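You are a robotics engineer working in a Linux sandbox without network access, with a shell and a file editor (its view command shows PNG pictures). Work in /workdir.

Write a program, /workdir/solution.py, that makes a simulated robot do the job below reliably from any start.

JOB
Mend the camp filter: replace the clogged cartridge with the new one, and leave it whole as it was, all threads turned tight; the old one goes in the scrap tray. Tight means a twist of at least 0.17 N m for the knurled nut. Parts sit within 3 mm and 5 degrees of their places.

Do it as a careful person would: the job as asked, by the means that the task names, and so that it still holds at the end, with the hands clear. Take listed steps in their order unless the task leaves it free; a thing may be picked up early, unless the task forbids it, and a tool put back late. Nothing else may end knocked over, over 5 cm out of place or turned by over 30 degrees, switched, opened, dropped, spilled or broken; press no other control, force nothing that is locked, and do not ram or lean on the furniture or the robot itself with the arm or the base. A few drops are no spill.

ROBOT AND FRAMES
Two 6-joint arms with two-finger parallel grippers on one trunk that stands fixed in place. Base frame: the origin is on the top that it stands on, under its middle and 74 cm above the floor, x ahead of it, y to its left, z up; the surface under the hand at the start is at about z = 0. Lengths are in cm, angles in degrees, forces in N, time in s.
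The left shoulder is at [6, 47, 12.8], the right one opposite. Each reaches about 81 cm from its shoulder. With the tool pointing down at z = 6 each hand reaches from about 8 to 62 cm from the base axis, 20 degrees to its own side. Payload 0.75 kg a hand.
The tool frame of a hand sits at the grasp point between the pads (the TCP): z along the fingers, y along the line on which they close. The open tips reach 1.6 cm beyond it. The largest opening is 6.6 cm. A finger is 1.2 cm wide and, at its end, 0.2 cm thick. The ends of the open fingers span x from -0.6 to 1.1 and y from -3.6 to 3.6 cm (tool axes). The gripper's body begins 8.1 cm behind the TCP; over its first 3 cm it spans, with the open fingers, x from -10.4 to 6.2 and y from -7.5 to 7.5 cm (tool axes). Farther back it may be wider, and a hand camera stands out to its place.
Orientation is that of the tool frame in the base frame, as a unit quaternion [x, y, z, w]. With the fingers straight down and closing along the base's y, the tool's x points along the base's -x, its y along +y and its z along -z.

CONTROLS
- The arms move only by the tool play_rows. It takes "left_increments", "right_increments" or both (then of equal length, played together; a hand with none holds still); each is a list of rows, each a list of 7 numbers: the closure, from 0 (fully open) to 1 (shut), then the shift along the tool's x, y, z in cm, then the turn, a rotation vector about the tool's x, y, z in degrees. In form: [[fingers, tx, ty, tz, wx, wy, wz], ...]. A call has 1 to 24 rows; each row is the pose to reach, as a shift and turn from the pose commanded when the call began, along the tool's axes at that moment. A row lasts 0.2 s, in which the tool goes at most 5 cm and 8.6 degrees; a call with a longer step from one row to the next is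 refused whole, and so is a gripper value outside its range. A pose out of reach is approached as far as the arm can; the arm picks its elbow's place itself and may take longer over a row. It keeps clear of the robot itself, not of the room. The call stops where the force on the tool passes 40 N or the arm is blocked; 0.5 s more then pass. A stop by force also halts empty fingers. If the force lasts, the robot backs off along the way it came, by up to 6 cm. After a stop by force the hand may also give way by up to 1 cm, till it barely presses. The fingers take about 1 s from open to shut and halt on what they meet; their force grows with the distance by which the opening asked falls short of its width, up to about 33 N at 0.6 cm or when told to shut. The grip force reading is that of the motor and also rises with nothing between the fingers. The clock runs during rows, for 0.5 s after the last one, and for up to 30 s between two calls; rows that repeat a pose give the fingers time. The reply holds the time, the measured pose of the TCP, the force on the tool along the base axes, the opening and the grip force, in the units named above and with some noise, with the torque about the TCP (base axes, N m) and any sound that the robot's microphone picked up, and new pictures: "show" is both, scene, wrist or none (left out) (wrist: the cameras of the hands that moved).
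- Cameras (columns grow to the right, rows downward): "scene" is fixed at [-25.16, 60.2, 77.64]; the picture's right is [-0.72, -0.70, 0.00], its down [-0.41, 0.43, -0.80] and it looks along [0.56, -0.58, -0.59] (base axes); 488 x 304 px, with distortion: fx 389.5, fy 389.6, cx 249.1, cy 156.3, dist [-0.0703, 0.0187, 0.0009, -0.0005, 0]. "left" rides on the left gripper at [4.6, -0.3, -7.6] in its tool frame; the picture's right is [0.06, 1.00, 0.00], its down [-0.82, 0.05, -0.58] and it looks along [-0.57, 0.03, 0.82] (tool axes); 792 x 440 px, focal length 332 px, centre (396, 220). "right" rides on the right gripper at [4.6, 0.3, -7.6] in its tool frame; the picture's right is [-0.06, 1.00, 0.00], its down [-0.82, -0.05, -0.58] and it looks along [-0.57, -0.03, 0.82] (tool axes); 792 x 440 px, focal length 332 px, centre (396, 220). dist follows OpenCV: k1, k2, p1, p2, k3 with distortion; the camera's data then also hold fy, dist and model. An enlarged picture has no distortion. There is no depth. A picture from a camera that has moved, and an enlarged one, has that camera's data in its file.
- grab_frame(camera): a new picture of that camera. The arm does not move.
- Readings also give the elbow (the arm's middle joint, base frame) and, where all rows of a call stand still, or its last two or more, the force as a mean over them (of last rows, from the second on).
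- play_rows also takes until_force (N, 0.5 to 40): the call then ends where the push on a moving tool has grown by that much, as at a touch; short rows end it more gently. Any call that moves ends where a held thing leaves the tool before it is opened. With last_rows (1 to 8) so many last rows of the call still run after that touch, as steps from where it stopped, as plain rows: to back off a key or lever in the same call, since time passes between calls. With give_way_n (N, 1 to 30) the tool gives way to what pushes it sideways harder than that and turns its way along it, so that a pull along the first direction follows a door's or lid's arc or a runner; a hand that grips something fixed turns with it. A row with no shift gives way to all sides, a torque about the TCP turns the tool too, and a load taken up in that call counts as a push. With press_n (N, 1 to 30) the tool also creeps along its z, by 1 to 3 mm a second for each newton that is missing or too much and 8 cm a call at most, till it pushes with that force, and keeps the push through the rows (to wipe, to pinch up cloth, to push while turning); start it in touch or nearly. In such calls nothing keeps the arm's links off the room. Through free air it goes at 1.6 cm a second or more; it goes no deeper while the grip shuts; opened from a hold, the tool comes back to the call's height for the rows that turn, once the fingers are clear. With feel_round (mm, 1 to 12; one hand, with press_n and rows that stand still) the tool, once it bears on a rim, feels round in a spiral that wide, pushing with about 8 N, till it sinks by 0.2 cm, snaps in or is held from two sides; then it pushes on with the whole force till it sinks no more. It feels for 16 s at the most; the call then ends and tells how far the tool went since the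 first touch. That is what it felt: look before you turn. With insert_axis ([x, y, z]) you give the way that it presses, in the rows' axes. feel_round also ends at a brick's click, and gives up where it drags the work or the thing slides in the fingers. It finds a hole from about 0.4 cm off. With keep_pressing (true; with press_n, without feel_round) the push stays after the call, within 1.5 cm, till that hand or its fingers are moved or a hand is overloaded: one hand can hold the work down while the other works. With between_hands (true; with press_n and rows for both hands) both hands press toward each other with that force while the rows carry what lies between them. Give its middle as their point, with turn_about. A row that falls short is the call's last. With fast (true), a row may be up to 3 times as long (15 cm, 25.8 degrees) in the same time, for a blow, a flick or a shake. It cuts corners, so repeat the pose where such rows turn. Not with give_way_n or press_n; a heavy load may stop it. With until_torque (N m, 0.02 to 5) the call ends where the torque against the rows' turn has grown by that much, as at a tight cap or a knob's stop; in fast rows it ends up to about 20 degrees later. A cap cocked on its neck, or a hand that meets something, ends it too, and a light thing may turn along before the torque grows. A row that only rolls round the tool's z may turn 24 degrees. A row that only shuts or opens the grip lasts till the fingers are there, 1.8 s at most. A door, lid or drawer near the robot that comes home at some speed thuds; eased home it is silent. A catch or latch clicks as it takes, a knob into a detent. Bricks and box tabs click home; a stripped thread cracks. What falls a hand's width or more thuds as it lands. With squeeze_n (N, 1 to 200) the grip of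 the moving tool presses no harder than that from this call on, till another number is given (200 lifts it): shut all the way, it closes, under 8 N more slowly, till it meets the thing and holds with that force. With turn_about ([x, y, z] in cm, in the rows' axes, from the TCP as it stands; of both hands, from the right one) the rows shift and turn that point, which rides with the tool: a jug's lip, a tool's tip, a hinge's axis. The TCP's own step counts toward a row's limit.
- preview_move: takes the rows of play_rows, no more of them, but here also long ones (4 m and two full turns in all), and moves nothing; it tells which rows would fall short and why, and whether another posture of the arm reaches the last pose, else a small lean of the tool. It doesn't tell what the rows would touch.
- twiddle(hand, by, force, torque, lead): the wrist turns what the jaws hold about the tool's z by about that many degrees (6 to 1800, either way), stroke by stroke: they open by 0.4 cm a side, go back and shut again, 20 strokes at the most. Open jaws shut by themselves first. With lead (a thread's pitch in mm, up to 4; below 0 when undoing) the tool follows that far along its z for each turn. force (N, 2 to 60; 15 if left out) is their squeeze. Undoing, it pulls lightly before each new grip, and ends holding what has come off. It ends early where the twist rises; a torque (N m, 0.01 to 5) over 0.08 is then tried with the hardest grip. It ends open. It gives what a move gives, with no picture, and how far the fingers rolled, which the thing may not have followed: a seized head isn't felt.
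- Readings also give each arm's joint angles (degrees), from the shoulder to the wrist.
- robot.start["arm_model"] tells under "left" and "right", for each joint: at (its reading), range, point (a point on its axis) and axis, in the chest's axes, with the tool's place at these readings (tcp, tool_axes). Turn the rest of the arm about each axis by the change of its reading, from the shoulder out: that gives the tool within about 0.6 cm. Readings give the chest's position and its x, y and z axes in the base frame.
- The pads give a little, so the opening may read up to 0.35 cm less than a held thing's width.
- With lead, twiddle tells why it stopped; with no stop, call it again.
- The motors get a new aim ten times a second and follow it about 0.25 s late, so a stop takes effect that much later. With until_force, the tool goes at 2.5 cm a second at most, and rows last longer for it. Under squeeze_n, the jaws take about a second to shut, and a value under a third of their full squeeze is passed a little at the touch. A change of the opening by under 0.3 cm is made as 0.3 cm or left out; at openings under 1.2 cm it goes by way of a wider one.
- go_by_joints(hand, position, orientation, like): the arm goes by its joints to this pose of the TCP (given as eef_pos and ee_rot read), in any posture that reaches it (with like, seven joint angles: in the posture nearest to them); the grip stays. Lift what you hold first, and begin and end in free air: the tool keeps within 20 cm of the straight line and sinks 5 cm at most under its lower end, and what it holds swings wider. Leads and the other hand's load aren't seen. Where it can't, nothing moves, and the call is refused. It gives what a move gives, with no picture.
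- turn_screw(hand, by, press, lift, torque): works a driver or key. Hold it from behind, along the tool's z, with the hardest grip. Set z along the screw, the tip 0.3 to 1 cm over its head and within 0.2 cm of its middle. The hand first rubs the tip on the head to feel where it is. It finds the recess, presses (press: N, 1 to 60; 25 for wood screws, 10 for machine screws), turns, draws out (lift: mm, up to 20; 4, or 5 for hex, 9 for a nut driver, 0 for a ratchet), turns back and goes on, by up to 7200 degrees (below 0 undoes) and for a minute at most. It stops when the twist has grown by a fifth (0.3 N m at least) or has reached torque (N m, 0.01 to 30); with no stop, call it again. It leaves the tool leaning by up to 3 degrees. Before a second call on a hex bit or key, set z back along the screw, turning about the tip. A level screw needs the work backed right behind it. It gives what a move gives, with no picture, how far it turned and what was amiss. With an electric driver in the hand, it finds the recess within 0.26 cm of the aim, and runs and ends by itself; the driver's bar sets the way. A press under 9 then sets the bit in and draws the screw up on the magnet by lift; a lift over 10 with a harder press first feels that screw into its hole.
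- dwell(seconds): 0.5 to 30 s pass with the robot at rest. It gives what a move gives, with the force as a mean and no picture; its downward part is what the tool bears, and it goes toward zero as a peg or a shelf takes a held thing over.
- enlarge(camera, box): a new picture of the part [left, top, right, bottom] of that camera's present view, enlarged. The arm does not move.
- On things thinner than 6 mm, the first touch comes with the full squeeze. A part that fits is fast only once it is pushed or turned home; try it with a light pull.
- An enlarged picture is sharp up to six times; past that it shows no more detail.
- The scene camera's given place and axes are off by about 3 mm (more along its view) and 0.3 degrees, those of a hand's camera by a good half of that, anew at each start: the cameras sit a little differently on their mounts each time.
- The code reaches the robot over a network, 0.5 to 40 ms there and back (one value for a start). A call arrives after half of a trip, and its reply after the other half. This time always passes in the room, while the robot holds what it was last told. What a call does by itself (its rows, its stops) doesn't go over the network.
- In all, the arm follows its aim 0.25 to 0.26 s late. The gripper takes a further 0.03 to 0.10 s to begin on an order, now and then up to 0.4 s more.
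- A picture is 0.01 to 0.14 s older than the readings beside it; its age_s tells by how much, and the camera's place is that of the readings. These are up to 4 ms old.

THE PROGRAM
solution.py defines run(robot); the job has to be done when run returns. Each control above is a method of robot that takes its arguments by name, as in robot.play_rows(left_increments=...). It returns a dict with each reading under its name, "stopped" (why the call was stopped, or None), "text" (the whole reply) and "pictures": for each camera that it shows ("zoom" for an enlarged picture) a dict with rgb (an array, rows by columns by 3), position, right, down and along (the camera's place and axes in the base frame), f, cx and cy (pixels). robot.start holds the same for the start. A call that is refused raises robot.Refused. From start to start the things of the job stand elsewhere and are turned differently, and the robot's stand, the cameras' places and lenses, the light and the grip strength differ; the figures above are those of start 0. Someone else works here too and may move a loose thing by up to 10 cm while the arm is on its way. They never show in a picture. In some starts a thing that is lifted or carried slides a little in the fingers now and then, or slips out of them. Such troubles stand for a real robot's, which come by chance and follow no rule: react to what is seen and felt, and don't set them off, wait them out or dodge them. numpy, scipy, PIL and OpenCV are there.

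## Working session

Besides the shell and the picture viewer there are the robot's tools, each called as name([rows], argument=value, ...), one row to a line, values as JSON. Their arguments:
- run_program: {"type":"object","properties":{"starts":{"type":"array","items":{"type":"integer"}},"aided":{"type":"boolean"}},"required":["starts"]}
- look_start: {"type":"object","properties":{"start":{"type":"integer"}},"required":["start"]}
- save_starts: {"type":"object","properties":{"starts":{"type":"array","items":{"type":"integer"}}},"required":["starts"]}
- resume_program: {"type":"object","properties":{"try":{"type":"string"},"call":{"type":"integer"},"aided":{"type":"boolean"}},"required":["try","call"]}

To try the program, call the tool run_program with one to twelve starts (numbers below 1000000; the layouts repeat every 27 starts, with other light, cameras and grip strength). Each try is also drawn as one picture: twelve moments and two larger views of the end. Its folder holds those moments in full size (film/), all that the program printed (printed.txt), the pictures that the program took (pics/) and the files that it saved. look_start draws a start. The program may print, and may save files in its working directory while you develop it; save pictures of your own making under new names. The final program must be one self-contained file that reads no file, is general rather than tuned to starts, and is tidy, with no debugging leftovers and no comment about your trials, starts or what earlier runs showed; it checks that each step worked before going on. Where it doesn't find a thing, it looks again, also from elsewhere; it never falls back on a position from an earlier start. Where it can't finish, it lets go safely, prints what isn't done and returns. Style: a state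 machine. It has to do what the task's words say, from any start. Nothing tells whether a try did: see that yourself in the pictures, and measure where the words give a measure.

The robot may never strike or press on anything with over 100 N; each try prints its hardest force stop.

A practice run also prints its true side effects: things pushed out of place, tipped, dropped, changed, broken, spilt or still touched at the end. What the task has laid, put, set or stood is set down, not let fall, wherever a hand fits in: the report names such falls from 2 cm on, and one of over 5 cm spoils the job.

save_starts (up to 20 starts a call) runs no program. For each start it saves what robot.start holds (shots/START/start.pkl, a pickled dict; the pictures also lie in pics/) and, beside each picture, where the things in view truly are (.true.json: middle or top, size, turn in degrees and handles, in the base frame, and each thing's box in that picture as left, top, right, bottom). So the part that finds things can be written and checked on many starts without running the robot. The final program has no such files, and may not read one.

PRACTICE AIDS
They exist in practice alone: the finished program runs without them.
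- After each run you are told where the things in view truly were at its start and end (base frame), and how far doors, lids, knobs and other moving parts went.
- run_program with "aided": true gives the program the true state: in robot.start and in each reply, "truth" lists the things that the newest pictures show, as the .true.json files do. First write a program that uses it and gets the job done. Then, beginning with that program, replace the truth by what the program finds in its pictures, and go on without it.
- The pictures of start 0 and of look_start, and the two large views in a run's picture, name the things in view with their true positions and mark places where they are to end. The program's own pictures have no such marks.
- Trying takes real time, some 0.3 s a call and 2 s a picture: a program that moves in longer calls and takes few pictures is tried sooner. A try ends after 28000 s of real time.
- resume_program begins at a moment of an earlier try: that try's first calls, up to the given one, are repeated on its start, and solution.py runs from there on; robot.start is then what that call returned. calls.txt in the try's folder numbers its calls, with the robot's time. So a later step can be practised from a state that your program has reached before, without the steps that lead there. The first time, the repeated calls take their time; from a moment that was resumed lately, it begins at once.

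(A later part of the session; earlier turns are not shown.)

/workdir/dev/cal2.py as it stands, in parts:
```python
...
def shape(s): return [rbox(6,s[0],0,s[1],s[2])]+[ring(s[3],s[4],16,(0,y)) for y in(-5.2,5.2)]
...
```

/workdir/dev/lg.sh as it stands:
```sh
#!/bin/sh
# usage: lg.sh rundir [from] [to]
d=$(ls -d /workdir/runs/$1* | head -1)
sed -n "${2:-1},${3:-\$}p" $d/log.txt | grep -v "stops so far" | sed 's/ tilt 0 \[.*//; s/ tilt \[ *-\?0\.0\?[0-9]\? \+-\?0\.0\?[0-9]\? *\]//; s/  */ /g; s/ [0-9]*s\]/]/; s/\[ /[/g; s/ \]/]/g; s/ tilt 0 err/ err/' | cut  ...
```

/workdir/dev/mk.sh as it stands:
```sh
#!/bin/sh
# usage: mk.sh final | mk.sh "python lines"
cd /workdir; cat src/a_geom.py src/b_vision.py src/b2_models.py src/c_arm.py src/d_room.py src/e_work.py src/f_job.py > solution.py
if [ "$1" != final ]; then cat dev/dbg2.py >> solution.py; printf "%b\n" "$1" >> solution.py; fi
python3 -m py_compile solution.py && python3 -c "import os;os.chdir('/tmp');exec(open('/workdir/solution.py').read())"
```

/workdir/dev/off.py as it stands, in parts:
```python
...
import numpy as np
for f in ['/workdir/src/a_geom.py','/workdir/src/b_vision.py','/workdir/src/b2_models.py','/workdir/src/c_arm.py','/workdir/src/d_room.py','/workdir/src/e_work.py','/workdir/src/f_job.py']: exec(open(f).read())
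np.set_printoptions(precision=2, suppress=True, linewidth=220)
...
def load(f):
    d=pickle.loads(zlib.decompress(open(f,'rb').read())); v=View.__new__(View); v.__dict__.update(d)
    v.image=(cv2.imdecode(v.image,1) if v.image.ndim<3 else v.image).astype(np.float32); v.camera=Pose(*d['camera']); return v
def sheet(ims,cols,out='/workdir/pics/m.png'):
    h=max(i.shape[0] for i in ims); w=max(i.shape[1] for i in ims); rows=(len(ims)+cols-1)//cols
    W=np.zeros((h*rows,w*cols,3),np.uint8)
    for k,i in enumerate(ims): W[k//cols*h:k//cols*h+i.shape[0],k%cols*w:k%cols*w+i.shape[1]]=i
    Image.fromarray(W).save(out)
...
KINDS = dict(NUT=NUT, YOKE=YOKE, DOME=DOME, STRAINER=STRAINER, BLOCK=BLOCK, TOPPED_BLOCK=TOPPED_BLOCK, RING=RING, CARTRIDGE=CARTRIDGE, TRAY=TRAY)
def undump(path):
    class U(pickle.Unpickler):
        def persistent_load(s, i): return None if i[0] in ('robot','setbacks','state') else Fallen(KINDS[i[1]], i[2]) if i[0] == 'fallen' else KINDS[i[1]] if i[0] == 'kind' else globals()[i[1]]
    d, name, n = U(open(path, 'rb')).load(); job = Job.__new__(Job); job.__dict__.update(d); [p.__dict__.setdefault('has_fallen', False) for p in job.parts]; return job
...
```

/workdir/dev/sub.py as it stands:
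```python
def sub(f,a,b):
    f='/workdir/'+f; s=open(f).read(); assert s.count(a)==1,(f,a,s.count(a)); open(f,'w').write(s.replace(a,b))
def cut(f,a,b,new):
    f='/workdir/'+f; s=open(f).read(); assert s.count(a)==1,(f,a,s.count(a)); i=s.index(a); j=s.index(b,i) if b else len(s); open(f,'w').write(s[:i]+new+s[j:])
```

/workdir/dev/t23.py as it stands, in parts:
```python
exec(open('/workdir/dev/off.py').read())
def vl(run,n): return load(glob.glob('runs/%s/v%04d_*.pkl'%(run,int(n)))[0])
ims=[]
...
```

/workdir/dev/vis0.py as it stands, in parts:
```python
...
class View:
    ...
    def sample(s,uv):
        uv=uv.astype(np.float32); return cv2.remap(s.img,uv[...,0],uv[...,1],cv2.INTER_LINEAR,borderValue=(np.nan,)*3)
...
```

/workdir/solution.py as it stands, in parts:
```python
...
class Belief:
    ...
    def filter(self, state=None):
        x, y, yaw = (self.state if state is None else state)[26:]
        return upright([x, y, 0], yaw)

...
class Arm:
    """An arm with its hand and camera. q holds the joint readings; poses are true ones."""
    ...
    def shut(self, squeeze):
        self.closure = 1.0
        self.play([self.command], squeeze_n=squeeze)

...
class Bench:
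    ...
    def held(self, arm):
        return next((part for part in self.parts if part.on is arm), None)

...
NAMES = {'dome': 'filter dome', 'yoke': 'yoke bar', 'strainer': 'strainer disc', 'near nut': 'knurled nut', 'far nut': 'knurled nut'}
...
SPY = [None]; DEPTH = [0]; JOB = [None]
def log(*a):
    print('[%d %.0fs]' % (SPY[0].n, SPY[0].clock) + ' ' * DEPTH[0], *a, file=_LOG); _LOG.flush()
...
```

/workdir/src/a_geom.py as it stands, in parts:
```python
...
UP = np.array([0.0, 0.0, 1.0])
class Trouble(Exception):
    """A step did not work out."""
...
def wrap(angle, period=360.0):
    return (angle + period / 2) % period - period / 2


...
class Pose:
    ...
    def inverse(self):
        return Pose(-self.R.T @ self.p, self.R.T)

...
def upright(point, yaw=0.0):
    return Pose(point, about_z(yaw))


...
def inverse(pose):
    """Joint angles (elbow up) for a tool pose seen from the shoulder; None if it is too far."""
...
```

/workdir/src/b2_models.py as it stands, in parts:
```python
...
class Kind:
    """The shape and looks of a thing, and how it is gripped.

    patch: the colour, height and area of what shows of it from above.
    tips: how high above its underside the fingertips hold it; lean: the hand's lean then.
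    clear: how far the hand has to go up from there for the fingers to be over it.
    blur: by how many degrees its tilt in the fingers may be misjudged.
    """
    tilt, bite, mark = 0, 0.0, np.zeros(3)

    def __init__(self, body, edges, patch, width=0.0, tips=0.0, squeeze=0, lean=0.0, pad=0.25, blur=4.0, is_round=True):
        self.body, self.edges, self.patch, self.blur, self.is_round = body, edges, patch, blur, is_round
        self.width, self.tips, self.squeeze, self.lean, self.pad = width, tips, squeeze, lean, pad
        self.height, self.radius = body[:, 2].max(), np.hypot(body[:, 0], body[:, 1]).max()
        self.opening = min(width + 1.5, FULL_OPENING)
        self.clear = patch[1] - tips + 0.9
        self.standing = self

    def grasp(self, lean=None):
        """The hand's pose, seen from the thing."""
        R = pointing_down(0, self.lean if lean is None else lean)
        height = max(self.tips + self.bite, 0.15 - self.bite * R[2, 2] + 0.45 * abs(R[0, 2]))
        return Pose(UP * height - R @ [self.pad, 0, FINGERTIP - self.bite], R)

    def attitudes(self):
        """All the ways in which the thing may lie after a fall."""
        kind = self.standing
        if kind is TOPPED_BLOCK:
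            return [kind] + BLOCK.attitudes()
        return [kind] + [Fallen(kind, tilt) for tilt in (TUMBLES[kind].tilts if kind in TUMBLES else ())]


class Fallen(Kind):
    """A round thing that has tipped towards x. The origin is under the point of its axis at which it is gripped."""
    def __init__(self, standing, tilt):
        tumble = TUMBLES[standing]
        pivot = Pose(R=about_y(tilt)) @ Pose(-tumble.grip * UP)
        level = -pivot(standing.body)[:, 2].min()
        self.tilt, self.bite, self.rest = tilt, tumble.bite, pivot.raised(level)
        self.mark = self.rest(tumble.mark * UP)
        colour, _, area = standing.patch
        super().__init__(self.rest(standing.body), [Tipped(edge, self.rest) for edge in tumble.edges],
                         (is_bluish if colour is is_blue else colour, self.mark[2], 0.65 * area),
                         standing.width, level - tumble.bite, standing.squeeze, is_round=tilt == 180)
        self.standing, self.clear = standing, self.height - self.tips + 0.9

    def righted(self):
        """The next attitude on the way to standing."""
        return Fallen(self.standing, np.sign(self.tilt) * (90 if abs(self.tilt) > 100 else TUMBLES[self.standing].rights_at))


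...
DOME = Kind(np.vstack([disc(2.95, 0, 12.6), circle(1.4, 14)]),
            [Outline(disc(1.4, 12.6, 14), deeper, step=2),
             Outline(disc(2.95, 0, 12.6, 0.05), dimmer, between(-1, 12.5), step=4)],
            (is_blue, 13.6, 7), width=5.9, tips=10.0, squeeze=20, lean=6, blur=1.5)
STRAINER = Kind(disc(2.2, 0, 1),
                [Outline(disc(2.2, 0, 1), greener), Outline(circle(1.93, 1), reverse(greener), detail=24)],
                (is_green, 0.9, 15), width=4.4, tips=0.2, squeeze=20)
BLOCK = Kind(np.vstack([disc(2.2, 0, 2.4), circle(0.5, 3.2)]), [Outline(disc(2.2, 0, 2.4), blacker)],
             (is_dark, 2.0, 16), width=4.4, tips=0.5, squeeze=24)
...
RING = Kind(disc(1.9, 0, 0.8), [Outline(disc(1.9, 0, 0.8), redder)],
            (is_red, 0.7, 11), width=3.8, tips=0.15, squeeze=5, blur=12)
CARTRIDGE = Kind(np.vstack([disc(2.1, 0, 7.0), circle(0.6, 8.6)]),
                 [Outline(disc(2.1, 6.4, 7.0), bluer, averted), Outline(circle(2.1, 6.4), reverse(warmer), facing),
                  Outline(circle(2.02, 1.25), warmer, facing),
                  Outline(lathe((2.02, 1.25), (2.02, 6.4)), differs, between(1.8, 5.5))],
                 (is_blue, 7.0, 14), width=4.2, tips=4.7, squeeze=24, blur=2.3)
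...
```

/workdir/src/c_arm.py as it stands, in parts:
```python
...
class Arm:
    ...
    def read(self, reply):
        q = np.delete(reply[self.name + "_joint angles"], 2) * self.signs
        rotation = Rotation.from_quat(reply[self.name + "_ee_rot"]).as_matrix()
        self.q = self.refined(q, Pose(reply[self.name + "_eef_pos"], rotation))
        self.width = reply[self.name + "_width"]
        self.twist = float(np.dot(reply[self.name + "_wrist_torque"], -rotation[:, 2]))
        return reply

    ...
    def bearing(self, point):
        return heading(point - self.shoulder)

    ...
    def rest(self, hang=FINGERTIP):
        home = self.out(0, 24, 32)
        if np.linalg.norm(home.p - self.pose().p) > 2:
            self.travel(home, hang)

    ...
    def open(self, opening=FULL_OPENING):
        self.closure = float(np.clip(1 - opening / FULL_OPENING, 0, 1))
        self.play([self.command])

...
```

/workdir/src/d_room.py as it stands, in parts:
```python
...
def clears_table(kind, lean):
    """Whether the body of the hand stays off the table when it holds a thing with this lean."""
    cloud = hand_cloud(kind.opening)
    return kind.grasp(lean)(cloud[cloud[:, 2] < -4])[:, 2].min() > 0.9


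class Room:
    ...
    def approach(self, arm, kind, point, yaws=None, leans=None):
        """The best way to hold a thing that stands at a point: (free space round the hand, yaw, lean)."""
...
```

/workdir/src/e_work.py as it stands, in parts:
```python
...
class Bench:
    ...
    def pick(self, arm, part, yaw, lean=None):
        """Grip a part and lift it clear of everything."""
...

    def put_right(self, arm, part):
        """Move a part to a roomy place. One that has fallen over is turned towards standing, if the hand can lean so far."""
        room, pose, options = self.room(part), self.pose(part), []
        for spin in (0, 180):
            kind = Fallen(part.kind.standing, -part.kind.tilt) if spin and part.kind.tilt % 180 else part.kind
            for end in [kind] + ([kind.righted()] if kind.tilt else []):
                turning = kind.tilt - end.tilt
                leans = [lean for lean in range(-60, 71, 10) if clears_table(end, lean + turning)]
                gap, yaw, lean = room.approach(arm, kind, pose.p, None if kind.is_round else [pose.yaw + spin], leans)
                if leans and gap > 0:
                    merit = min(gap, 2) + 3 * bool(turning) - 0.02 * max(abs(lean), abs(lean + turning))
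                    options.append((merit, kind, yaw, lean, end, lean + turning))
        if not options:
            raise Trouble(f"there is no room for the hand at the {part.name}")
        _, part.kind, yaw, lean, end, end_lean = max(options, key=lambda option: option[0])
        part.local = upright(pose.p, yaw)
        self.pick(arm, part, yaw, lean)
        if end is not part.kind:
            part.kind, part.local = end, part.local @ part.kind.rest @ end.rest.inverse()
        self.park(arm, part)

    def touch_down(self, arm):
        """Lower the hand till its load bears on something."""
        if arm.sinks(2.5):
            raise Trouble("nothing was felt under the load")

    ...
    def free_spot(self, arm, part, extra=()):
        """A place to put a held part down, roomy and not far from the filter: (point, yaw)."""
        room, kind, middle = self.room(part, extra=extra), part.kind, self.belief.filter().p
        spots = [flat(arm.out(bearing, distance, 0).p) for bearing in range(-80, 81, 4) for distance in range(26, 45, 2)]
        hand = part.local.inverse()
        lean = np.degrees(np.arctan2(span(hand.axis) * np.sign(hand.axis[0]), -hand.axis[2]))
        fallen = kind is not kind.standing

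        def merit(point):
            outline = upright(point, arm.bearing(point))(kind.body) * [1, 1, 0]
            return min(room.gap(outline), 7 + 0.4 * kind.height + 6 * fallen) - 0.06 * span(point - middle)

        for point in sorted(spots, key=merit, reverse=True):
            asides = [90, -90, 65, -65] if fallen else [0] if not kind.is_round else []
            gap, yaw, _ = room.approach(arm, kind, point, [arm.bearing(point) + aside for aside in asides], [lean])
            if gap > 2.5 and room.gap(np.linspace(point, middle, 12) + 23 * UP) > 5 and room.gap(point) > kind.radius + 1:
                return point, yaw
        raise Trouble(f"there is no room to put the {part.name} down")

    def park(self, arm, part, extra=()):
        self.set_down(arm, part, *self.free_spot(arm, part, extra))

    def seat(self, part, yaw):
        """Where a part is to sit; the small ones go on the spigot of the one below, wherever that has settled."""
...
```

```bash
cd /workdir; dev/lg.sh 036_start17 1 130 | grep -v "filter r"
```

```text
[412] == STATE recover 19:37:45
[412] free_hand l
[416] free_hand r
[420] view_filter
[422] fell_back new cartridge
[422] take r new cartridge
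[422] find r new cartridge
[424] spot new cartridge True as 90 -175 [7.87 -9.95 -0.12] true [7.7, -9.7, 2.1] tilt 90 err [0.37 -0.23 -0.12]
[424] examine r new cartridge 
[427] spot new cartridge True as 90 -175 [7.83 -9.94 0.2] true [7.7, -9.7, 2.1] tilt 90 err [0.33 -0.23 0.2]
[427] put_right r new cartridge
[427] close_on r new cartridge 4.90 -30
[431] sees new cartridge True 275/0.91 [7.98 -9.99 -0.12] true [7.7, -9.7, 2.1] tilt 90 err [0.48 -0.27 -0.12]
[433] sees new cartridge True 299/0.63 [7.97 -10.03 -0.15] true [7.7, -9.7, 2.1] tilt 90 err [0.47 -0.31 -0.15]
[434] settled [-0.04 -0.01 -0.1] [0.19 -0.05 -0.13]
[435] shut 3.94 21.7 F [1.6, 7.5, 0.4]
[437] sees new cartridge True 261/0.61 [-0.75 0.01 2.06] tilt [-0.23 0.1] true [7.7, -9.8, 2.9] tilt 90 err [0.55 -0.22 -0.08]
[437] inspect new cartridge [-0.75 0.01 2.06] [0.5 0. -0.87] true [7.7, -9.8, 2.9] tilt 90 err [0.55 -0.22 -0.08]
[438] set_down r new cartridge [47.36 -31.95 0.] 85.00
[442] sees new cartridge True 258/0.61 [-0.75 0.02 2.05] tilt [0.19 -0.14] true [46.8, -31.0, 5.7] tilt 90 err [0.51 -0.62 -0.3]
[442] inspect new cartridge [-0.75 0.02 2.05] [0.5 0. -0.87] true [46.8, -31.0, 5.7] tilt 90 err [0.51 -0.62 -0.3]
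[444] nod 0.45 -> 0.46 z 1.86 F [-7.1, -3.5, 3.3]
[445] nod 0.45 -> 0.02 z 1.84 F [-7.1, -2.6, 8.9]
[448] find r new cartridge
[452] spot new cartridge True as 90 -95 [47.39 -32.06 -0.17] true [47.0, -31.1, 2.1] tilt 90 err [0.4 -0.76 -0.17]
[452] examine r new cartridge 
[455] spot new cartridge True as 90 -95 [47.3 -32.05 -0.11] true [47.0, -31.1, 2.1] tilt 90 err [0.32 -0.75 -0.11]
[455] put_right r new cartridge
[455] close_on r new cartridge 84.86 40
[459] sees new cartridge False 61/0.24 [47.3 -32.05 -0.11] true [48.2, -37.9, 2.1] tilt 90 err [-0.88 6.05 -0.11]
[459] !! TROUBLE the new cartridge is not under the hand close_on < pick < put_right < take < recover
[459] == STATE recover 19:38:35
[459] free_hand l
[463] free_hand r
[469] view_filter
[471] == STATE put_together 19:38:43
[471] take r new cartridge
[471] find r new cartridge
[473] sees new cartridge False 0/0.00 [47.3 -32.05 -0.11] true [49.3, -40.7, 2.1] tilt 90 err [-1.98 8.85 -0.11]
[473] spot new cartridge True as 90 -79 [49.8 -41.74 -0.26] true [49.3, -40.7, 2.1] tilt 90 err [0.47 -0.85 -0.26]
[473] examine r new cartridge 
[476] spot new cartridge True as 90 -79 [49.56 -41.77 -0.23] true [49.3, -40.7, 2.1] tilt 90 err [0.22 -0.87 -0.23]
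[476] put_right r new cartridge
[476] close_on r new cartridge 100.79 0
[480] sees new cartridge True 235/0.77 [49.68 -41.65 -0.32] true [49.3, -40.7, 2.1] tilt 90 err [0.34 -0.75 -0.32]
[482] sees new cartridge True 265/0.60 [49.67 -41.61 -0.34] true [49.3, -40.7, 2.1] tilt 90 err [0.33 -0.71 -0.34]
[484] nod -0.32 -> -0.44 z 2.26 F [7.5, 0.6, -5.6]
[485] settled [-0. -0.02 0.14] [0.37 -0.64 0.1]
[486] shut 3.97 21.8 F [3.1, -0.4, 0.0]
[488] sees new cartridge True 250/0.63 [0.3 0.05 2.63] tilt [0.1 0.18] true [49.2, -40.7, 3.0] tilt 90 err [0.38 -0.71 -0.31]
[489] set_down r new cartridge [18.99 -7.06 0.] 7.00
[493] sees new cartridge True 188/0.50 [0.46 0.05 2.55] tilt [0.06 -0.15] true [18.6, -6.7, 5.5] tilt 89 err [0.43 -0.36 0.02]
[495] nod 0.45 -> 0.23 z 2.55 F [-4.1, -11.5, 3.4]
[496] nod 0.45 -> 0.01 z 2.54 F [-3.9, -6.6, 7.4]
[499] find r new cartridge
[503] spot new cartridge True as 90 -173 [19.24 -7.43 0.01] true [18.9, -7.1, 2.1] tilt 90 err [0.54 -0.31 0.01]
[503] examine r new cartridge 
[506] spot new cartridge True as 90 -174 [19.16 -7.48 0.11] true [18.9, -7.1, 2.1] tilt 90 err [0.46 -0.35 0.11]
[506] put_right r new cartridge
[506] close_on r new cartridge -173.69 10
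[510] sees new cartridge True 164/0.71 [19.09 -7.43 -0.21] true [18.9, -7.1, 2.1] tilt 90 err [0.39 -0.31 -0.21]
[512] sees new cartridge True 190/0.47 [19.02 -7.47 -0.13] true [18.9, -7.1, 2.1] tilt 90 err [0.32 -0.34 -0.13]
[513] settled [0.08 -0.04 0.02] [-0.25 -0.07 0.01]
[514] shut 3.97 20.9 F [0.1, -2.0, 0.3]
[516] sees new cartridge True 188/0.54 [0.69 0.03 2.51] tilt [-0.13 0.14] true [19.0, -7.2, 3.0] tilt 90 err [0.33 -0.29 -0.15]
[516] inspect new cartridge [0.69 0.03 2.51] [-0.17 0. -0.99] true [19.0, -7.2, 3.0] tilt 90 err [0.33 -0.29 -0.15]
[517] set_down r new cartridge [19.61 -5.15 0.] -18.00
[522] sees new cartridge False 113/0.33 [0.9 0.03 2.33] tilt [0.32 0.09] true [18.7, -4.8, 5.7] tilt 91 err [0.39 -0.26 0.01]
[522] inspect new cartridge [0.9 0.03 2.33] [-0.17 0. -0.99] true [18.7, -4.8, 5.7] tilt 91 err [0.39 -0.26 0.01]
[524] nod 0.45 -> 0.10 z 2.44 F [-3.9, -13.1, 6.7]
[527] find r new cartridge
[530] spot new cartridge True as 90 -18 [19.89 -5.07 0.01] true [19.1, -4.7, 2.1] tilt 90 err [0.6 -0.31 0.01]
[530] examine r new cartridge 
[534] spot new cartridge True as 90 -18 [19.85 -5.06 0.12] true [19.1, -4.7, 2.1] tilt 90 err [0.56 -0.3 0.12]
[534] put_right r new cartridge
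[534] close_on r new cartridge -18.01 10
[538] sees new cartridge True 179/0.75 [19.91 -5.08 -0.14] true [19.1, -4.7, 2.1] tilt 90 err [0.62 -0.32 -0.14]
[540] sees new cartridge True 218/0.55 [19.91 -5.12 -0.13] true [19.1, -4.7, 2.1] tilt 90 err [0.62 -0.36 -0.13]
[541] settled [0.08 0.08 0.11] [0.17 -0.15 0.2]
[542] shut 3.94 21.6 F [2.5, 7.2, -0.4]
[544] sees new cartridge True 209/0.60 [0.73 0.01 2.5] true [19.1, -4.6, 3.0] tilt 89 err [0.57 -0.36 -0.04]
[544] inspect new cartridge [0.73 0.01 2.5] [-0.18 0. -0.98] true [19.1, -4.6, 3.0] tilt 89 err [0.57 -0.36 -0.04]
[545] set_down r new cartridge [19.61 -5.15 0.] -18.00
[549] sees new cartridge True 181/0.56 [0.73 0.01 2.48] tilt [0.29 0.01] true [18.7, -4.9, 5.6] tilt 90 err [0.59 -0.29 -0.09]
[549] inspect new cartridge [0.73 0.01 2.48] [-0.18 0. -0.98] true [18.7, -4.9, 5.6] tilt 90 err [0.59 -0.29 -0.09]
[551] nod 0.45 -> 0.26 z 2.50 F [-3.0, -8.8, 4.7]
[552] nod 0.45 -> 0.01 z 2.49 F [-2.7, -9.3, 7.0]
[555] find r new cartridge
[558] spot new cartridge True as 90 -18 [19.62 -5.25 0.01] true [18.8, -4.9, 2.1] tilt 90 err [0.63 -0.29 0.01]
[558] examine r new cartridge 
[561] spot new cartridge True as 90 -18 [19.54 -5.3 0.1] true [18.8, -4.9, 2.1] tilt 90 err [0.55 -0.34 0.1]
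[561] put_right r new cartridge
[561] close_on r new cartridge -18.14 10
[566] sees new cartridge True 164/0.67 [19.65 -5.29 -0.13] true [18.8, -4.9, 2.1] tilt 90 err [0.66 -0.33 -0.13]
[568] sees new cartridge True 224/0.56 [19.64 -5.32 -0.11] true [18.8, -4.9, 2.1] tilt 90 err [0.65 -0.36 -0.11]
[569] settled [0.01 -0.02 -0.02] [-0.08 -0.08 0.]
[570] shut 3.91 19.8 F [2.7, 8.8, 1.3]
[572] sees new cartridge True 213/0.61 [0.73 0.02 2.38] tilt [0.12 -0.05] true [18.8, -4.8, 3.0] tilt 90 err [0.55 -0.34 -0.03]
[572] inspect new cartridge [0.73 0.02 2.38] [-0.18 0. -0.98] true [18.8, -4.8, 3.0] tilt 90 err [0.55 -0.34 -0.03]
[573] set_down r new cartridge [19.61 -5.15 0.] -18.00
[577] sees new cartridge True 187/0.55 [0.74 0.02 2.36] tilt [0.03 0.35] true [18.9, -4.8, 5.6] tilt 89 err [0.56 -0.3 0.]
[577] inspect new cartridge [0.74 0.02 2.36] [-0.18 0. -0.98] true [18.9, -4.8, 5.6] tilt 89 err [0.56 -0.3 0.]
[579] nod 0.45 -> 0.23 z 2.41 F [-3.0, -10.5, 3.9]
[580] nod 0.45 -> 0.01 z 2.40 F [-2.5, -6.1, 8.3]
[583] find r new cartridge
[586] spot new cartridge True as 90 -18 [19.64 -5.28 0.03] true [18.8, -5.0, 2.1] tilt 90 err [0.65 -0.22 0.03]
[586] examine r new cartridge 
[589] spot new cartridge True as 90 -18 [19.54 -5.29 0.1] true [18.8, -5.0, 2.1] tilt 90 err [0.55 -0.23 0.1]
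[589] put_right r new cartridge
[589] close_on r new cartridge -18.02 10
[593] sees new cartridge True 180/0.74 [19.64 -5.32 -0.11] true [18.8, -5.0, 2.1] tilt 90 err [0.65 -0.26 -0.11]
[595] sees new cartridge True 222/0.56 [19.65 -5.34 -0.12] true [18.8, -5.0, 2.1] tilt 90 err [0.66 -0.28 -0.12]
[597] nod -0.21 -> -0.14 z 2.33 F [-0.4, 3.1, -7.4]
[597] settled [-0.03 -0.1 -0.07] [0.08 0.08 0.29]
[598] shut 3.91 19.6 F [2.8, 10.9, 0.5]
[600] sees new cartridge True 209/0.60 [0.66 0.02 2.42] tilt [0.08 0.19] true [18.9, -5.0, 3.0] tilt 89 err [0.51 -0.3 -0.07]
[600] inspect new cartridge [0.66 0.02 2.42] [-0.17 0.01 -0.99] true [18.9, -5.0, 3.0] tilt 89 err [0.51 -0.3 -0.07]
[601] set_down r new cartridge [19.61 -5.15 0.] -18.00
[606] sees new cartridge True 171/0.51 [0.67 0.02 2.4] tilt [0.18 0.13] true [18.8, -4.8, 5.6] tilt 90 err [0.58 -0.29 -0.]
[606] inspect new cartridge [0.67 0.02 2.4] [-0.17 0.01 -0.99] true [18.8, -4.8, 5.6] tilt 90 err [0.58 -0.29 -0.]
[608] nod 0.45 -> 0.17 z 2.40 F [-2.5, -6.7, 5.7]
[609] nod 0.45 -> 0.01 z 2.40 F [-0.8, -2.0, 10.4]
[612] find r new cartridge
[615] spot new cartridge True as 90 -18 [19.63 -5.11 -0.] true [18.9, -4.8, 2.1] tilt 90 err [0.54 -0.25 -0.]
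[615] examine r new cartridge 
[618] spot new cartridge True as 90 -18 [19.52 -5.12 0.1] true [18.9, -4.8, 2.1] tilt 90 err [0.43 -0.26 0.1]
[618] put_right r new cartridge
[618] close_on r new cartridge -17.67 10
```

```bash
cd /workdir; cat > dev/vw.py <<'E'
exec(open('/workdir/dev/off.py').read())
run=sys.argv[1]; ims=[]
for n in sys.argv[2:]:
    v=load(glob.glob('runs/%s/v%04d_*.pkl'%(run,int(n)))[0]); im=np.clip(v.image,0,255).astype(np.uint8); s=min(640/im.shape[1],360/im.shape[0]); im=cv2.resize(im,None,fx=s,fy=s,interpolation=cv2.INTER_AREA).copy()
    cv2.putText(im,n,(4,14),0,.5,(255,0,255),1); ims.append(im); print(n,v.hand[0],v.hand[1][:,2],v.q,v.image.shape,v.f)
sheet(ims,2)
E
python3 dev/vw.py 036_start17 454 455 459 473; sed -n '/^\[45[5-9]/p' runs/036_start17/follow.txt | cut -c1-330; sed -n 40,52p runs/036_start17/calls.txt | cut -c1-200
```

```text
454 [ 33.32 -37.31  24.06] [ 0.01 -0.   -1.  ] [ 17.96 -14.2  102.76   6.74  91.38   3.16] (440, 792, 3) 332.2
455 [ 33.32 -37.31  24.06] [ 0.01 -0.   -1.  ] [ 17.96 -14.2  102.76   6.74  91.38   3.16] (440, 792, 3) 785.8
459 [ 47.23 -32.14   7.2 ] [ 0.05  0.64 -0.77] [   1.26   17.96  105.81   54.17   60.39 -104.96] (440, 792, 3) 332.2
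473 [ 42.42 -33.68  23.94] [-0. -0. -1.] [18.36  4.82 81.46  6.95 94.16  3.43] (440, 792, 3) 332.2
[457, "right", "sweep", 0.13636363636363624, [17.92, -14.306, 102.873, 6.71, 91.377, 3.146], [1.631, 7.346, 89.257, 46.401, 80.172, -83.011], [1.255, 7.855, 89.012, 47.326, 79.852, -85.05], [1.105, 7.697, 88.262, 47.546, 79.552, -85.25], [1.379, 7.903, 88.872, 47.045, 79.547, -85.183]]
[458, "right", "move", 0.13636363636363624, [1.379, 7.903, 88.872, 47.045, 79.547, -85.183], [1.26, 17.391, 105.467, 54.009, 60.853, -104.098], [1.255, 18.049, 105.867, 54.463, 60.154, -104.988], [1.229, 17.89, 105.957, 54.683, 59.854, -105.188], [1.214, 18.094, 105.739, 54.136, 60.315, -104.982]]
40 40.4 s grab_frame
41 42.4 s play_rows
42 42.4 s grab_frame
43 45.6 s play_rows
44 45.6 s grab_frame
45 47.6 s play_rows
46 47.6 s grab_frame
47 50.0 s play_rows
48 52.9 s play_rows
49 52.9 s grab_frame
50 54.2 s play_rows
51 55.3 s play_rows
52 57.2 s play_rows
```

View /workdir/pics/m.png

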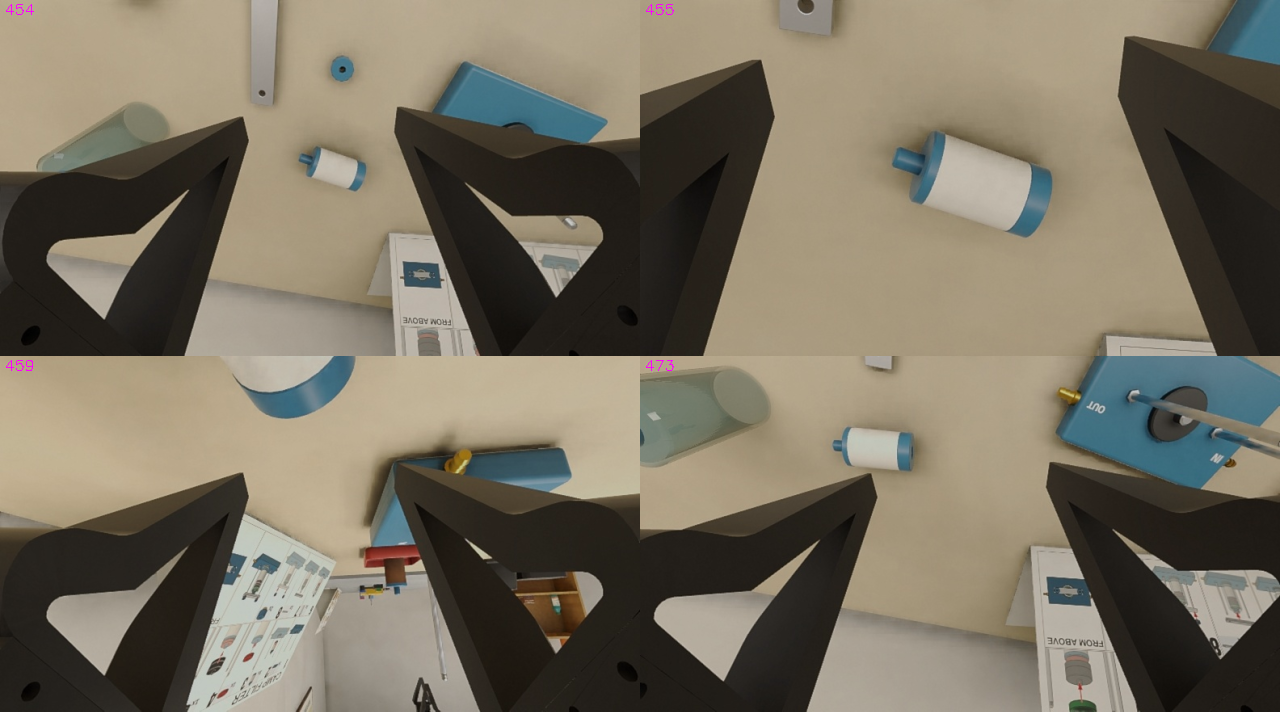

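```bash
cd /workdir; cat > /tmp/e.py <<'E'
exec(open('/workdir/dev/sub.py').read())
sub('src/b2_models.py','is_round=tilt == 180)','is_round=abs(tilt) == 180)')
sub('src/b2_models.py','''    tilt, bite, mark = 0, 0.0, np.zeros(3)
''','''    tilt, bite, mark, stays_down = 0, 0.0, np.zeros(3), False
''')
sub('src/b2_models.py','''        self.mark = self.rest(tumble.mark * UP)
''','''        self.mark, self.stays_down = self.rest(tumble.mark * UP), abs(tilt) > tumble.rights_at
''')
s=open('/workdir/src/d_room.py').read()
s+='''
    def righting(self, arm, kind, pose):
        """The best way to hold a fallen thing so that the hand can lean over with it towards standing.

        Gives (free space round the hand, yaw, lean, the attitude as seen along that yaw).
        """
        options = []
        for spin, seen in ((0, kind), (180, Fallen(kind.standing, -kind.tilt))):
            end = seen.righted()
            leans = [lean for lean in range(-60, 71, 5) if clears_table(end, lean + seen.tilt - end.tilt)]
            leans = sorted(leans, key=lambda lean: abs(lean + (seen.tilt - end.tilt) / 2))[:5]
            options.append((*self.approach(arm, seen, pose.p, None if kind.is_round else [pose.yaw + spin], leans), seen))
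        return max(options, key=lambda option: option[0])
'''
open('/workdir/src/d_room.py','w').write(s)
cut('src/e_work.py','    def put_right(self','    def touch_down','''    def put_right(self, arm, part):
        """Move a part to a roomy place. One that has fallen over is turned towards standing, if there is room for that."""
        room, kind, pose = self.room(part), part.kind, self.pose(part)
        gap, yaw, lean, seen = room.righting(arm, kind, pose) if kind.tilt else (0, 0, 0, kind)
        turns = gap > 0.5
        if not turns:
            yaws = None if kind.is_round else [pose.yaw, pose.yaw + 180]
            gap, yaw, lean = room.approach(arm, kind, pose.p, yaws, [0, 15, -15, 30, -30, 42])
            seen = Fallen(kind.standing, -kind.tilt) if kind.tilt and abs(wrap(yaw - pose.yaw)) > 90 else kind
        if gap <= 0:
            raise Trouble(f"there is no room for the hand at the {part.name}")
        part.kind, part.local = seen, upright(pose.p, yaw)
        self.pick(arm, part, yaw, lean)
        if turns:
            part.kind = seen.righted()
            part.local = part.local @ seen.rest @ part.kind.rest.inverse()
        self.park(arm, part)

''')
cut('src/e_work.py','        for point in sorted(spots, key=merit','        raise Trouble(f"there is no room to put','''        for point in sorted(spots, key=merit, reverse=True):
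            if room.gap(np.linspace(point, middle, 12) + 23 * UP) <= 5 or room.gap(point) <= kind.radius + 1:
                continue
            yaws = [arm.bearing(point) + aside for aside in (range(-150, 151, 30) if fallen else [0])]
            if kind.stays_down:
                yaws = [yaw for yaw in yaws if room.righting(arm, kind, upright(point, yaw))[0] > 2]
            if yaws:
                gap, yaw, _ = room.approach(arm, kind, point, yaws if fallen or not kind.is_round else None, [lean])
                if gap > 2.5:
                    return point, yaw
''')
E
python3 /tmp/e.py; cat > dev/t24.py <<'E'
exec(open('/workdir/dev/off.py').read())
import time
job=undump('runs/033_start17/s0412_recover.pk'); arm=job.arm; part=job.new
for name in 'NUT DOME STRAINER BLOCK RING CARTRIDGE'.split():
  for kind in KINDS[name].attitudes()[1:]:
    out=[]
    for seen in (kind,Fallen(kind.standing,-kind.tilt)):
        end=seen.righted(); out.append([l for l in range(-60,71,5) if clears_table(end,l+seen.tilt-end.tilt) and clears_table(seen,l)])
    part.kind,part.on,part.local=kind,arm,kind.grasp(0).inverse(); t=time.time()
    try: p,yaw=job.free_spot(arm,part)
    except Trouble as e: print(name,kind.tilt,out,e); continue
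    t=time.time()-t
    gap,y,lean,seen=job.room(part).righting(arm,kind,upright(p,yaw)); part.kind=seen.righted(); part.local=seen.grasp(lean).inverse()@seen.rest@part.kind.rest.inverse()
    try: r=job.free_spot(arm,part)
    except Trouble as e: r=e
    print(name,kind.tilt,[(o[0],o[-1]) for o in out if o],'spot',p,yaw,'%.1fs'%t,'right',gap,y,lean,seen.tilt,'->',part.kind.tilt,r)
E
python3 dev/t24.py
```

```text
NUT 42 [(-40, 10), (0, 55)] spot [18.99 -7.06  0.  ] -78.0 0.2s right 3.5 -78.0 -10 42 -> 0 (array([18.99, -7.06,  0.  ]), -78.0)
NUT 90 [(-40, -35), (50, 55)] spot [18.99 -7.06  0.  ] -78.0 0.2s right 3.5 -78.0 -35 90 -> 0 (array([18.99, -7.06,  0.  ]), 42.0)
NUT 180 [(-40, -35), (50, 50)] spot [18.99 -7.06  0.  ] -78.0 0.6s right 3.5 72.0 -35 180 -> 90 (array([18.99, -7.06,  0.  ]), 42.0)
DOME 90 [(-45, 5), (20, 60)] spot [16.65 -4.31  0.  ] -44.0 0.2s right 3.5 136.0 35 -90 -> 0 (array([18.99, -7.06,  0.  ]), -78.0)
STRAINER 90 [(-45, 0), (15, 60)] spot [18.99 -7.06  0.  ] -78.0 0.2s right 3.5 -78.0 -20 90 -> 35 (array([18.99, -7.06,  0.  ]), -78.0)
BLOCK 90 [(-45, -20), (35, 60)] spot [18.99 -7.06  0.  ] -78.0 0.2s right 3.5 -78.0 -30 90 -> 15 (array([18.99, -7.06,  0.  ]), -78.0)
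BLOCK 155 [(-40, -5), (20, 55)] spot [18.99 -7.06  0.  ] -78.0 0.2s right 3.5 -78.0 -25 155 -> 90 (array([18.99, -7.06,  0.  ]), -78.0)
RING 90 [(-45, 0), (15, 60)] spot [18.99 -7.06  0.  ] -78.0 0.2s right 3.5 -78.0 -20 90 -> 35 (array([18.99, -7.06,  0.  ]), -78.0)
CARTRIDGE 90 [(-40, -20), (40, 55)] spot [19.61 -5.15  0.  ] -78.0 0.2s right 3.5 -78.0 -35 90 -> 0 (array([18.99, -7.06,  0.  ]), 102.0)
```

```bash
cd /workdir; dev/mk.sh "RESUME='033_start17/s0412_recover.pk'\nSTOP_AT='start_nuts'"
```

```text
(no output)
```

resume_program(try="033_start17", call=412, aided=true)

```text
start 17: the program ran to its end; ended at 923 s after 290 calls; force stops 0; side effects: none; picture: runs/037_start17/film.png
truly, at the start (base frame, cm): new cartridge middle [41.3, -28.6, 4.3], turned -126.0 degrees; carbon block middle [37.0, -10.0, 13.2], turned -90.0 degrees; strainer disc middle [37.0, -10.0, 14.5], turned -90.0 degrees; filter dome middle [37.0, -10.0, 10.0], turned -90.0 degrees; yoke bar middle [37.0, -10.0, 17.5], turned -90.0 degrees; knurled nut middle [37.0, -4.8, 18.8], turned -90.0 degrees; knurled nut middle [37.0, -15.2, 18.8], turned -90.0 degrees; clogged cartridge middle [37.0, -10.0, 8.1], turned -90.0 degrees; scrap top [38.0, 17.0, 0.4], turned -90.0 degrees; filter base middle [37.0, -10.0, 9.4], turned -90.0 degrees; scrap tray middle [38.0, 17.0, 1.3], turned -90.0 degrees
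truly, at the end (base frame, cm): new cartridge middle [36.8, -11.9, 8.1], turned 12.0 degrees; carbon block middle [36.7, -12.0, 13.2], turned -94.0 degrees; strainer disc middle [36.7, -11.9, 14.5], turned -97.0 degrees; filter dome middle [36.8, -11.9, 10.0], turned -100.0 degrees; yoke bar middle [36.9, -11.8, 17.5], turned -93.0 degrees; knurled nut middle [34.9, -33.5, 0.9], turned -45.0 degrees; knurled nut middle [20.6, -20.9, 0.9], turned 5.0 degrees; clogged cartridge middle [37.6, 17.1, 4.7], turned -77.0 degrees; scrap top [38.0, 17.0, 0.4], turned -90.0 degrees; filter base middle [36.9, -11.9, 9.4], turned -93.0 degrees; filter leaflet middle [63.3, 5.2, 13.3], turned -79.0 degrees; scrap tray middle [38.0, 17.0, 1.3], turned -90.0 degrees
Setback: the new cartridge is not under the hand
calls 702 clock 923.4
```

```bash
cd /workdir; dev/lg.sh 037_start17 1 120 | grep -v "filter r\|settled\|free_hand" | sed -n 14,85p
```

```text
[437] sees new cartridge False 143/0.42 [1.82 0.02 2.01] tilt [-0.31 0.02] true [7.7, -9.7, 2.9] tilt 90 err [0.5 -0.29 -0.03]
[437] inspect new cartridge [1.82 0.02 2.01] [-0.67 -0. -0.75] true [7.7, -9.7, 2.9] tilt 90 err [0.5 -0.29 -0.03]
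[438] set_down r new cartridge [19.61 -5.15 0.] -78.00
[443] sees new cartridge True 179/0.52 [1.81 -0.02 1.99] tilt [0.35 -0.07] true [18.9, -4.5, 5.5] tilt 90 err [0.49 -0.39 -0.06]
[443] inspect new cartridge [1.81 -0.02 1.99] [-0.67 -0. -0.75] true [18.9, -4.5, 5.5] tilt 90 err [0.49 -0.39 -0.06]
[445] nod 0.45 -> 0.21 z 2.56 F [-4.4, -19.2, 5.5]
[446] nod 0.45 -> 0.00 z 2.56 F [-3.7, -18.6, 7.6]
[449] find r new cartridge
[453] spot new cartridge True as 90 -77 [19.84 -4.98 0.02] true [19.2, -4.6, 2.1] tilt 90 err [0.6 -0.18 0.02]
[453] examine r new cartridge 
[456] spot new cartridge True as 90 -77 [19.73 -5.1 0.15] true [19.2, -4.6, 2.1] tilt 90 err [0.48 -0.31 0.15]
[456] put_right r new cartridge
[456] close_on r new cartridge -77.34 -35
[461] sees new cartridge False 61/0.20 [19.73 -5.1 0.15] true [22.2, -13.4, 2.1] tilt 90 err [-2.52 8.49 0.15]
[461] !! TROUBLE the new cartridge is not under the hand close_on < pick < put_right < take < recover
[461] == STATE recover 20:26:03
[471] view_filter
[473] == STATE put_together 20:26:12
[473] take r new cartridge
[473] find r new cartridge
[475] sees new cartridge False 13/0.09 [19.73 -5.1 0.15] true [22.2, -13.4, 2.1] tilt 90 err [-2.52 8.49 0.15]
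[475] spot new cartridge True as 90 -75 [22.76 -13.89 0.] true [22.2, -13.4, 2.1] tilt 90 err [0.51 -0.3 0.]
[475] examine r new cartridge 
[478] spot new cartridge True as 90 -75 [22.67 -14.05 0.11] true [22.2, -13.4, 2.1] tilt 90 err [0.42 -0.46 0.11]
[478] put_right r new cartridge
[478] close_on r new cartridge -75.41 -35
[483] sees new cartridge True 284/0.93 [22.7 -14.11 -0.09] true [22.2, -13.4, 2.1] tilt 90 err [0.45 -0.52 -0.09]
[485] sees new cartridge True 262/0.68 [22.66 -14.13 -0.15] true [22.2, -13.4, 2.1] tilt 90 err [0.41 -0.53 -0.15]
[487] shut 3.94 20.6 F [1.4, 2.4, 2.5]
[489] sees new cartridge True 231/0.68 [-1.02 0.01 2.09] tilt [0.06 0.23] true [22.0, -13.5, 2.9] tilt 90 err [0.46 -0.5 -0.14]
[489] inspect new cartridge [-1.02 0.01 2.09] [0.58 -0. -0.82] true [22.0, -13.5, 2.9] tilt 90 err [0.46 -0.5 -0.14]
[490] set_down r new cartridge [18.99 -7.06 0.] 42.00
[495] sees new cartridge True 231/0.69 [3.87 0. 2.98] true [18.6, -7.0, 7.6] tilt 1 err [0.33 -0.13 0.14]
[495] inspect new cartridge [3.87 0. 2.98] [-0.82 0. -0.58] true [18.6, -7.0, 7.6] tilt 1 err [0.33 -0.13 0.14]
[497] nod 0.45 -> 0.16 z 4.93 F [-1.3, -8.6, 9.9]
[498] nod 0.45 -> 0.02 z 4.91 F [-1.8, -8.5, 12.0]
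[501] find r new cartridge
[505] spot new cartridge True as 0 69 [19.09 -7.1 -0.06] true [18.6, -6.8, 4.3] err [0.49 -0.3 -0.06]
[505] examine r new cartridge 
[508] spot new cartridge True as 0 68 [19.01 -7.26 0.07] true [18.6, -6.8, 4.3] err [0.41 -0.46 0.07]
[508] close_on r new cartridge 71.89 0.00
[512] sees new cartridge True 165/0.95 [19.12 -7.1 -0.13] true [18.6, -6.8, 4.3] err [0.52 -0.3 -0.13]
[514] sees new cartridge True 217/0.92 [19.08 -7.11 -0.08] true [18.6, -6.8, 4.3] err [0.49 -0.3 -0.08]
[516] shut 4.0 21.4 F [4.3, 13.2, -0.6]
[518] sees new cartridge True 141/0.78 [0.37 0.02 6.38] true [18.5, -6.9, 5.2] err [0.52 -0.31 -0.04]
[519] fit new cartridge
[520] sees new cartridge True 141/0.78 [0.37 0.03 6.38] tilt [-0.09 0.31] true [18.5, -6.9, 25.2] err [0.52 -0.31 -0.05]
[523] sees new cartridge True 121/0.79 [0.38 0.04 6.36] tilt [0.24 0.29] true [36.9, -11.8, 11.6] tilt 1 err [0.54 -0.57 -0.13]
[523] line_up new cartridge 52.49 1.40 [0. 0. 0.]
[525] sees new cartridge True 114/0.75 [0.38 0.04 6.36] true [36.9, -11.9, 10.2] tilt 1 err [0.47 -0.48 -0.15]
[529] nod 0.45 -> 0.62 z 11.36 F [-8.5, -8.1, -2.3]
[530] nod 0.45 -> 0.59 z 10.76 F [-8.7, -7.9, -2.6]
[532] nod 0.45 -> 0.22 z 10.06 F [-6.4, -7.2, 2.1]
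[533] nod 0.45 -> 0.00 z 10.06 F [-1.7, -3.8, 7.4]
[535] sees new cartridge True 125/0.86 [0.39 0.01 6.38] tilt [1.16 0.91] true [36.8, -11.9, 8.1] tilt 1 err [0.54 -0.5 -0.1]
[538] sees new cartridge True 74/0.77 [-0.09 0.03 3.74] true [36.8, -11.9, 8.1] err [0.53 -0.55 -0.06]
[538] == STATE put_together 20:27:20
[538] take r seal ring
[538] find r seal ring
[542] sees seal ring True 45/1.00 [10.45 -21.44 0.13] true [10.2, -21.2, 0.4] err [0.25 -0.24 0.13]
[542] close_on r seal ring 80.15 0.00
[546] sees seal ring True 117/1.00 [10.5 -21.34 0.05] true [10.2, -21.2, 0.4] err [0.3 -0.14 0.05]
[548] sees seal ring True 136/1.00 [10.49 -21.36 0.1] true [10.2, -21.2, 0.4] err [0.29 -0.16 0.1]
[550] shut 3.66 6.1 F [-0.8, -1.0, 4.6]
[552] sees seal ring True 96/0.98 [0.09 0.01 1.78] tilt [-0.05 -0.29] true [10.2, -21.2, 1.5] err [0.34 -0.1 0.04]
[553] fit seal ring
[554] sees seal ring True 96/0.99 [0.08 0.02 1.79] tilt [-0.19 -0.6] true [10.1, -21.0, 21.3] tilt 1 err [0.35 -0.16 0.16]
[557] sees seal ring True 91/0.93 [0.1 0.01 1.77] true [36.7, -11.9, 14.9] err [0.53 -0.45 -0.02]
[557] line_up seal ring 52.65 1.60 [0. 0. 0.]
[559] sees seal ring True 92/0.94 [0.11 0.01 1.76] tilt [0.12 0.16] true [36.8, -11.8, 13.2] err [0.51 -0.53 0.02]
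[563] nod 0.45 -> 0.59 z 14.12 F [-9.2, -9.0, -2.5]
[564] nod 0.45 -> 0.47 z 13.66 F [-3.7, -3.8, 1.3]
```

```bash
cd /workdir; ls runs | wc -l; for f in runs/0*/log.txt; do grep -B40 "TROUBLE.*held thing left" $f | awk -v f=$f '/ (take|fit|set_down|unscrew|start_nut|put_right) /{l=$0} /TROUBLE.*held thing/{sub(/.*measured one/,""); print f, substr(l,1,50), "|", $0}' | sed 's/runs.//; s/.log.txt//; s/  */ /g' | cut -c1-170; done; grep -h "TROUBLE" runs/03[0-4]*/log.txt | sed 's/.*TROUBLE //' | cut -c1-60 | sort | uniq -c | sort -rn | head -30
```

```text
75
027_start1 | turn_nut < tighten < start_nuts
027_start1 | turn_nut < tighten < start_nuts
027_start1 | play < shut < grip_nut < tighten < start_nuts
027_start3 [329 446s] !! TROUBLE the right arm was stopped: s | play < follow < move < rise < take < take_out_old
030_start16 [243 331s] !! TROUBLE the right arm was stopped: s | play < follow < sweep < travel < set_down < park < take_apart
030_start3 [711 894s] !! TROUBLE the right arm was stopped: s | play < follow < move < take < put_together
033_start12 | turn_nut < run_down < run_nuts_down
033_start17 [412 555s] !! TROUBLE the right arm was stopped: s | play < follow < move < rise < take < put_together
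036_start17 [863 1188s] !! TROUBLE the right arm was stopped: | play < follow < follow < move < rise < pick < put_right < take < put_together
      5 the yoke would not go on fit < put_together
      4 the filter is not where it was look_at_filter < slide < put_
      4 the far nut is nowhere to be seen find < take < start_nuts
      4 the dome is not under the hand close_on < take < put_togethe
      4 row 1 steps farther than a row can; nothing moved _answer < 
      3 there is no room for the hand at the seal ring take < put_to
      3 the new cartridge is nowhere to be seen find < recover
      2 the seal ring would not go on fit < put_together
      2 the seal ring is not under the hand close_on < take < put_to
      2 the new cartridge does not sit right fit < put_together
      2 the fingers did not close well on the clogged cartridge clos
      1 turning the far nut was stopped: stopped in row 6 (right han
      1 the yoke is not under the hand close_on < take < put_togethe
      1 the yoke did not go all the way down fit < put_together
      1 the right arm was stopped: stopped in row 9 (right hand): th
      1 the right arm was stopped: stopped in row 4 (right hand): th
      1 the right arm was stopped: stopped in row 10 (right hand): t
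      1 the near nut is not seen in the hand inspect < hold_over < s
      1 the filter is not where it was look_at_filter < grip_nut < u
      1 the dome did not stay where it was put set_down < park < tak
      1 the carbon block did not stay where it was put set_down < pa
```

```bash
cd /workdir; cat > dev/x6.py <<'E'

# ---- recovery test: let go in mid carry
import random
_f2 = Arm.follow; PLAN = {}; CARRY = [0, None]; NDROPS = 3; SEED = 1
def follow2(arm, path):
    job = JOB[0]; part = job and job.held(arm); path = list(path)
    if not part: 
        if job and not any(job.held(a) for a in (job.arm, job.helper)): CARRY[1] = None
        return _f2(arm, path)
    if not PLAN:
        r = random.Random(str(SPY[0].start['pictures']['right']['rgb'][100:110, 100].tolist()) + str(SEED))
        for k in r.sample(range(1, 17), NDROPS): PLAN[k] = (r.choice(['rise', 'sweep']), r.uniform(0.1, 0.9))
    if CARRY[1] is not part: CARRY[0] += 1; CARRY[1] = part
    names = [f.name for f in traceback.extract_stack(limit=4)]
    phase, share = PLAN.get(CARRY[0], (None, 0))
    if phase in names and len(path) > 3 and arm.closure == 1:
        PLAN[CARRY[0]] = (None, 0); k = max(int(len(path) * share), 1)
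        _f2(arm, path[:k]); at = job.pose(part).p
        arm.closure = max(1 - (part.kind.width + 0.6) / 6.6, 0); _f2(arm, path[k:k + 2]); SPY[0].dwell(seconds=1); arm.shut(20); SPY[0].dwell(seconds=2)
        SPY[0].grab_frame(camera='scene')
        log('DROPPED', part.name, phase, 'at', at, 'filter', job.belief.filter().p[:2], [(t['centre'], t['tilt']) for t in SPY[0].truth.get(NAMES.get(part.name, part.name), [])])
        raise Trouble('dev drop')
    return _f2(arm, path)
Arm.follow = follow2
E
dev/mk.sh ""; cat dev/x6.py >> solution.py; python3 -m py_compile solution.py
```

```text
(no output)
```

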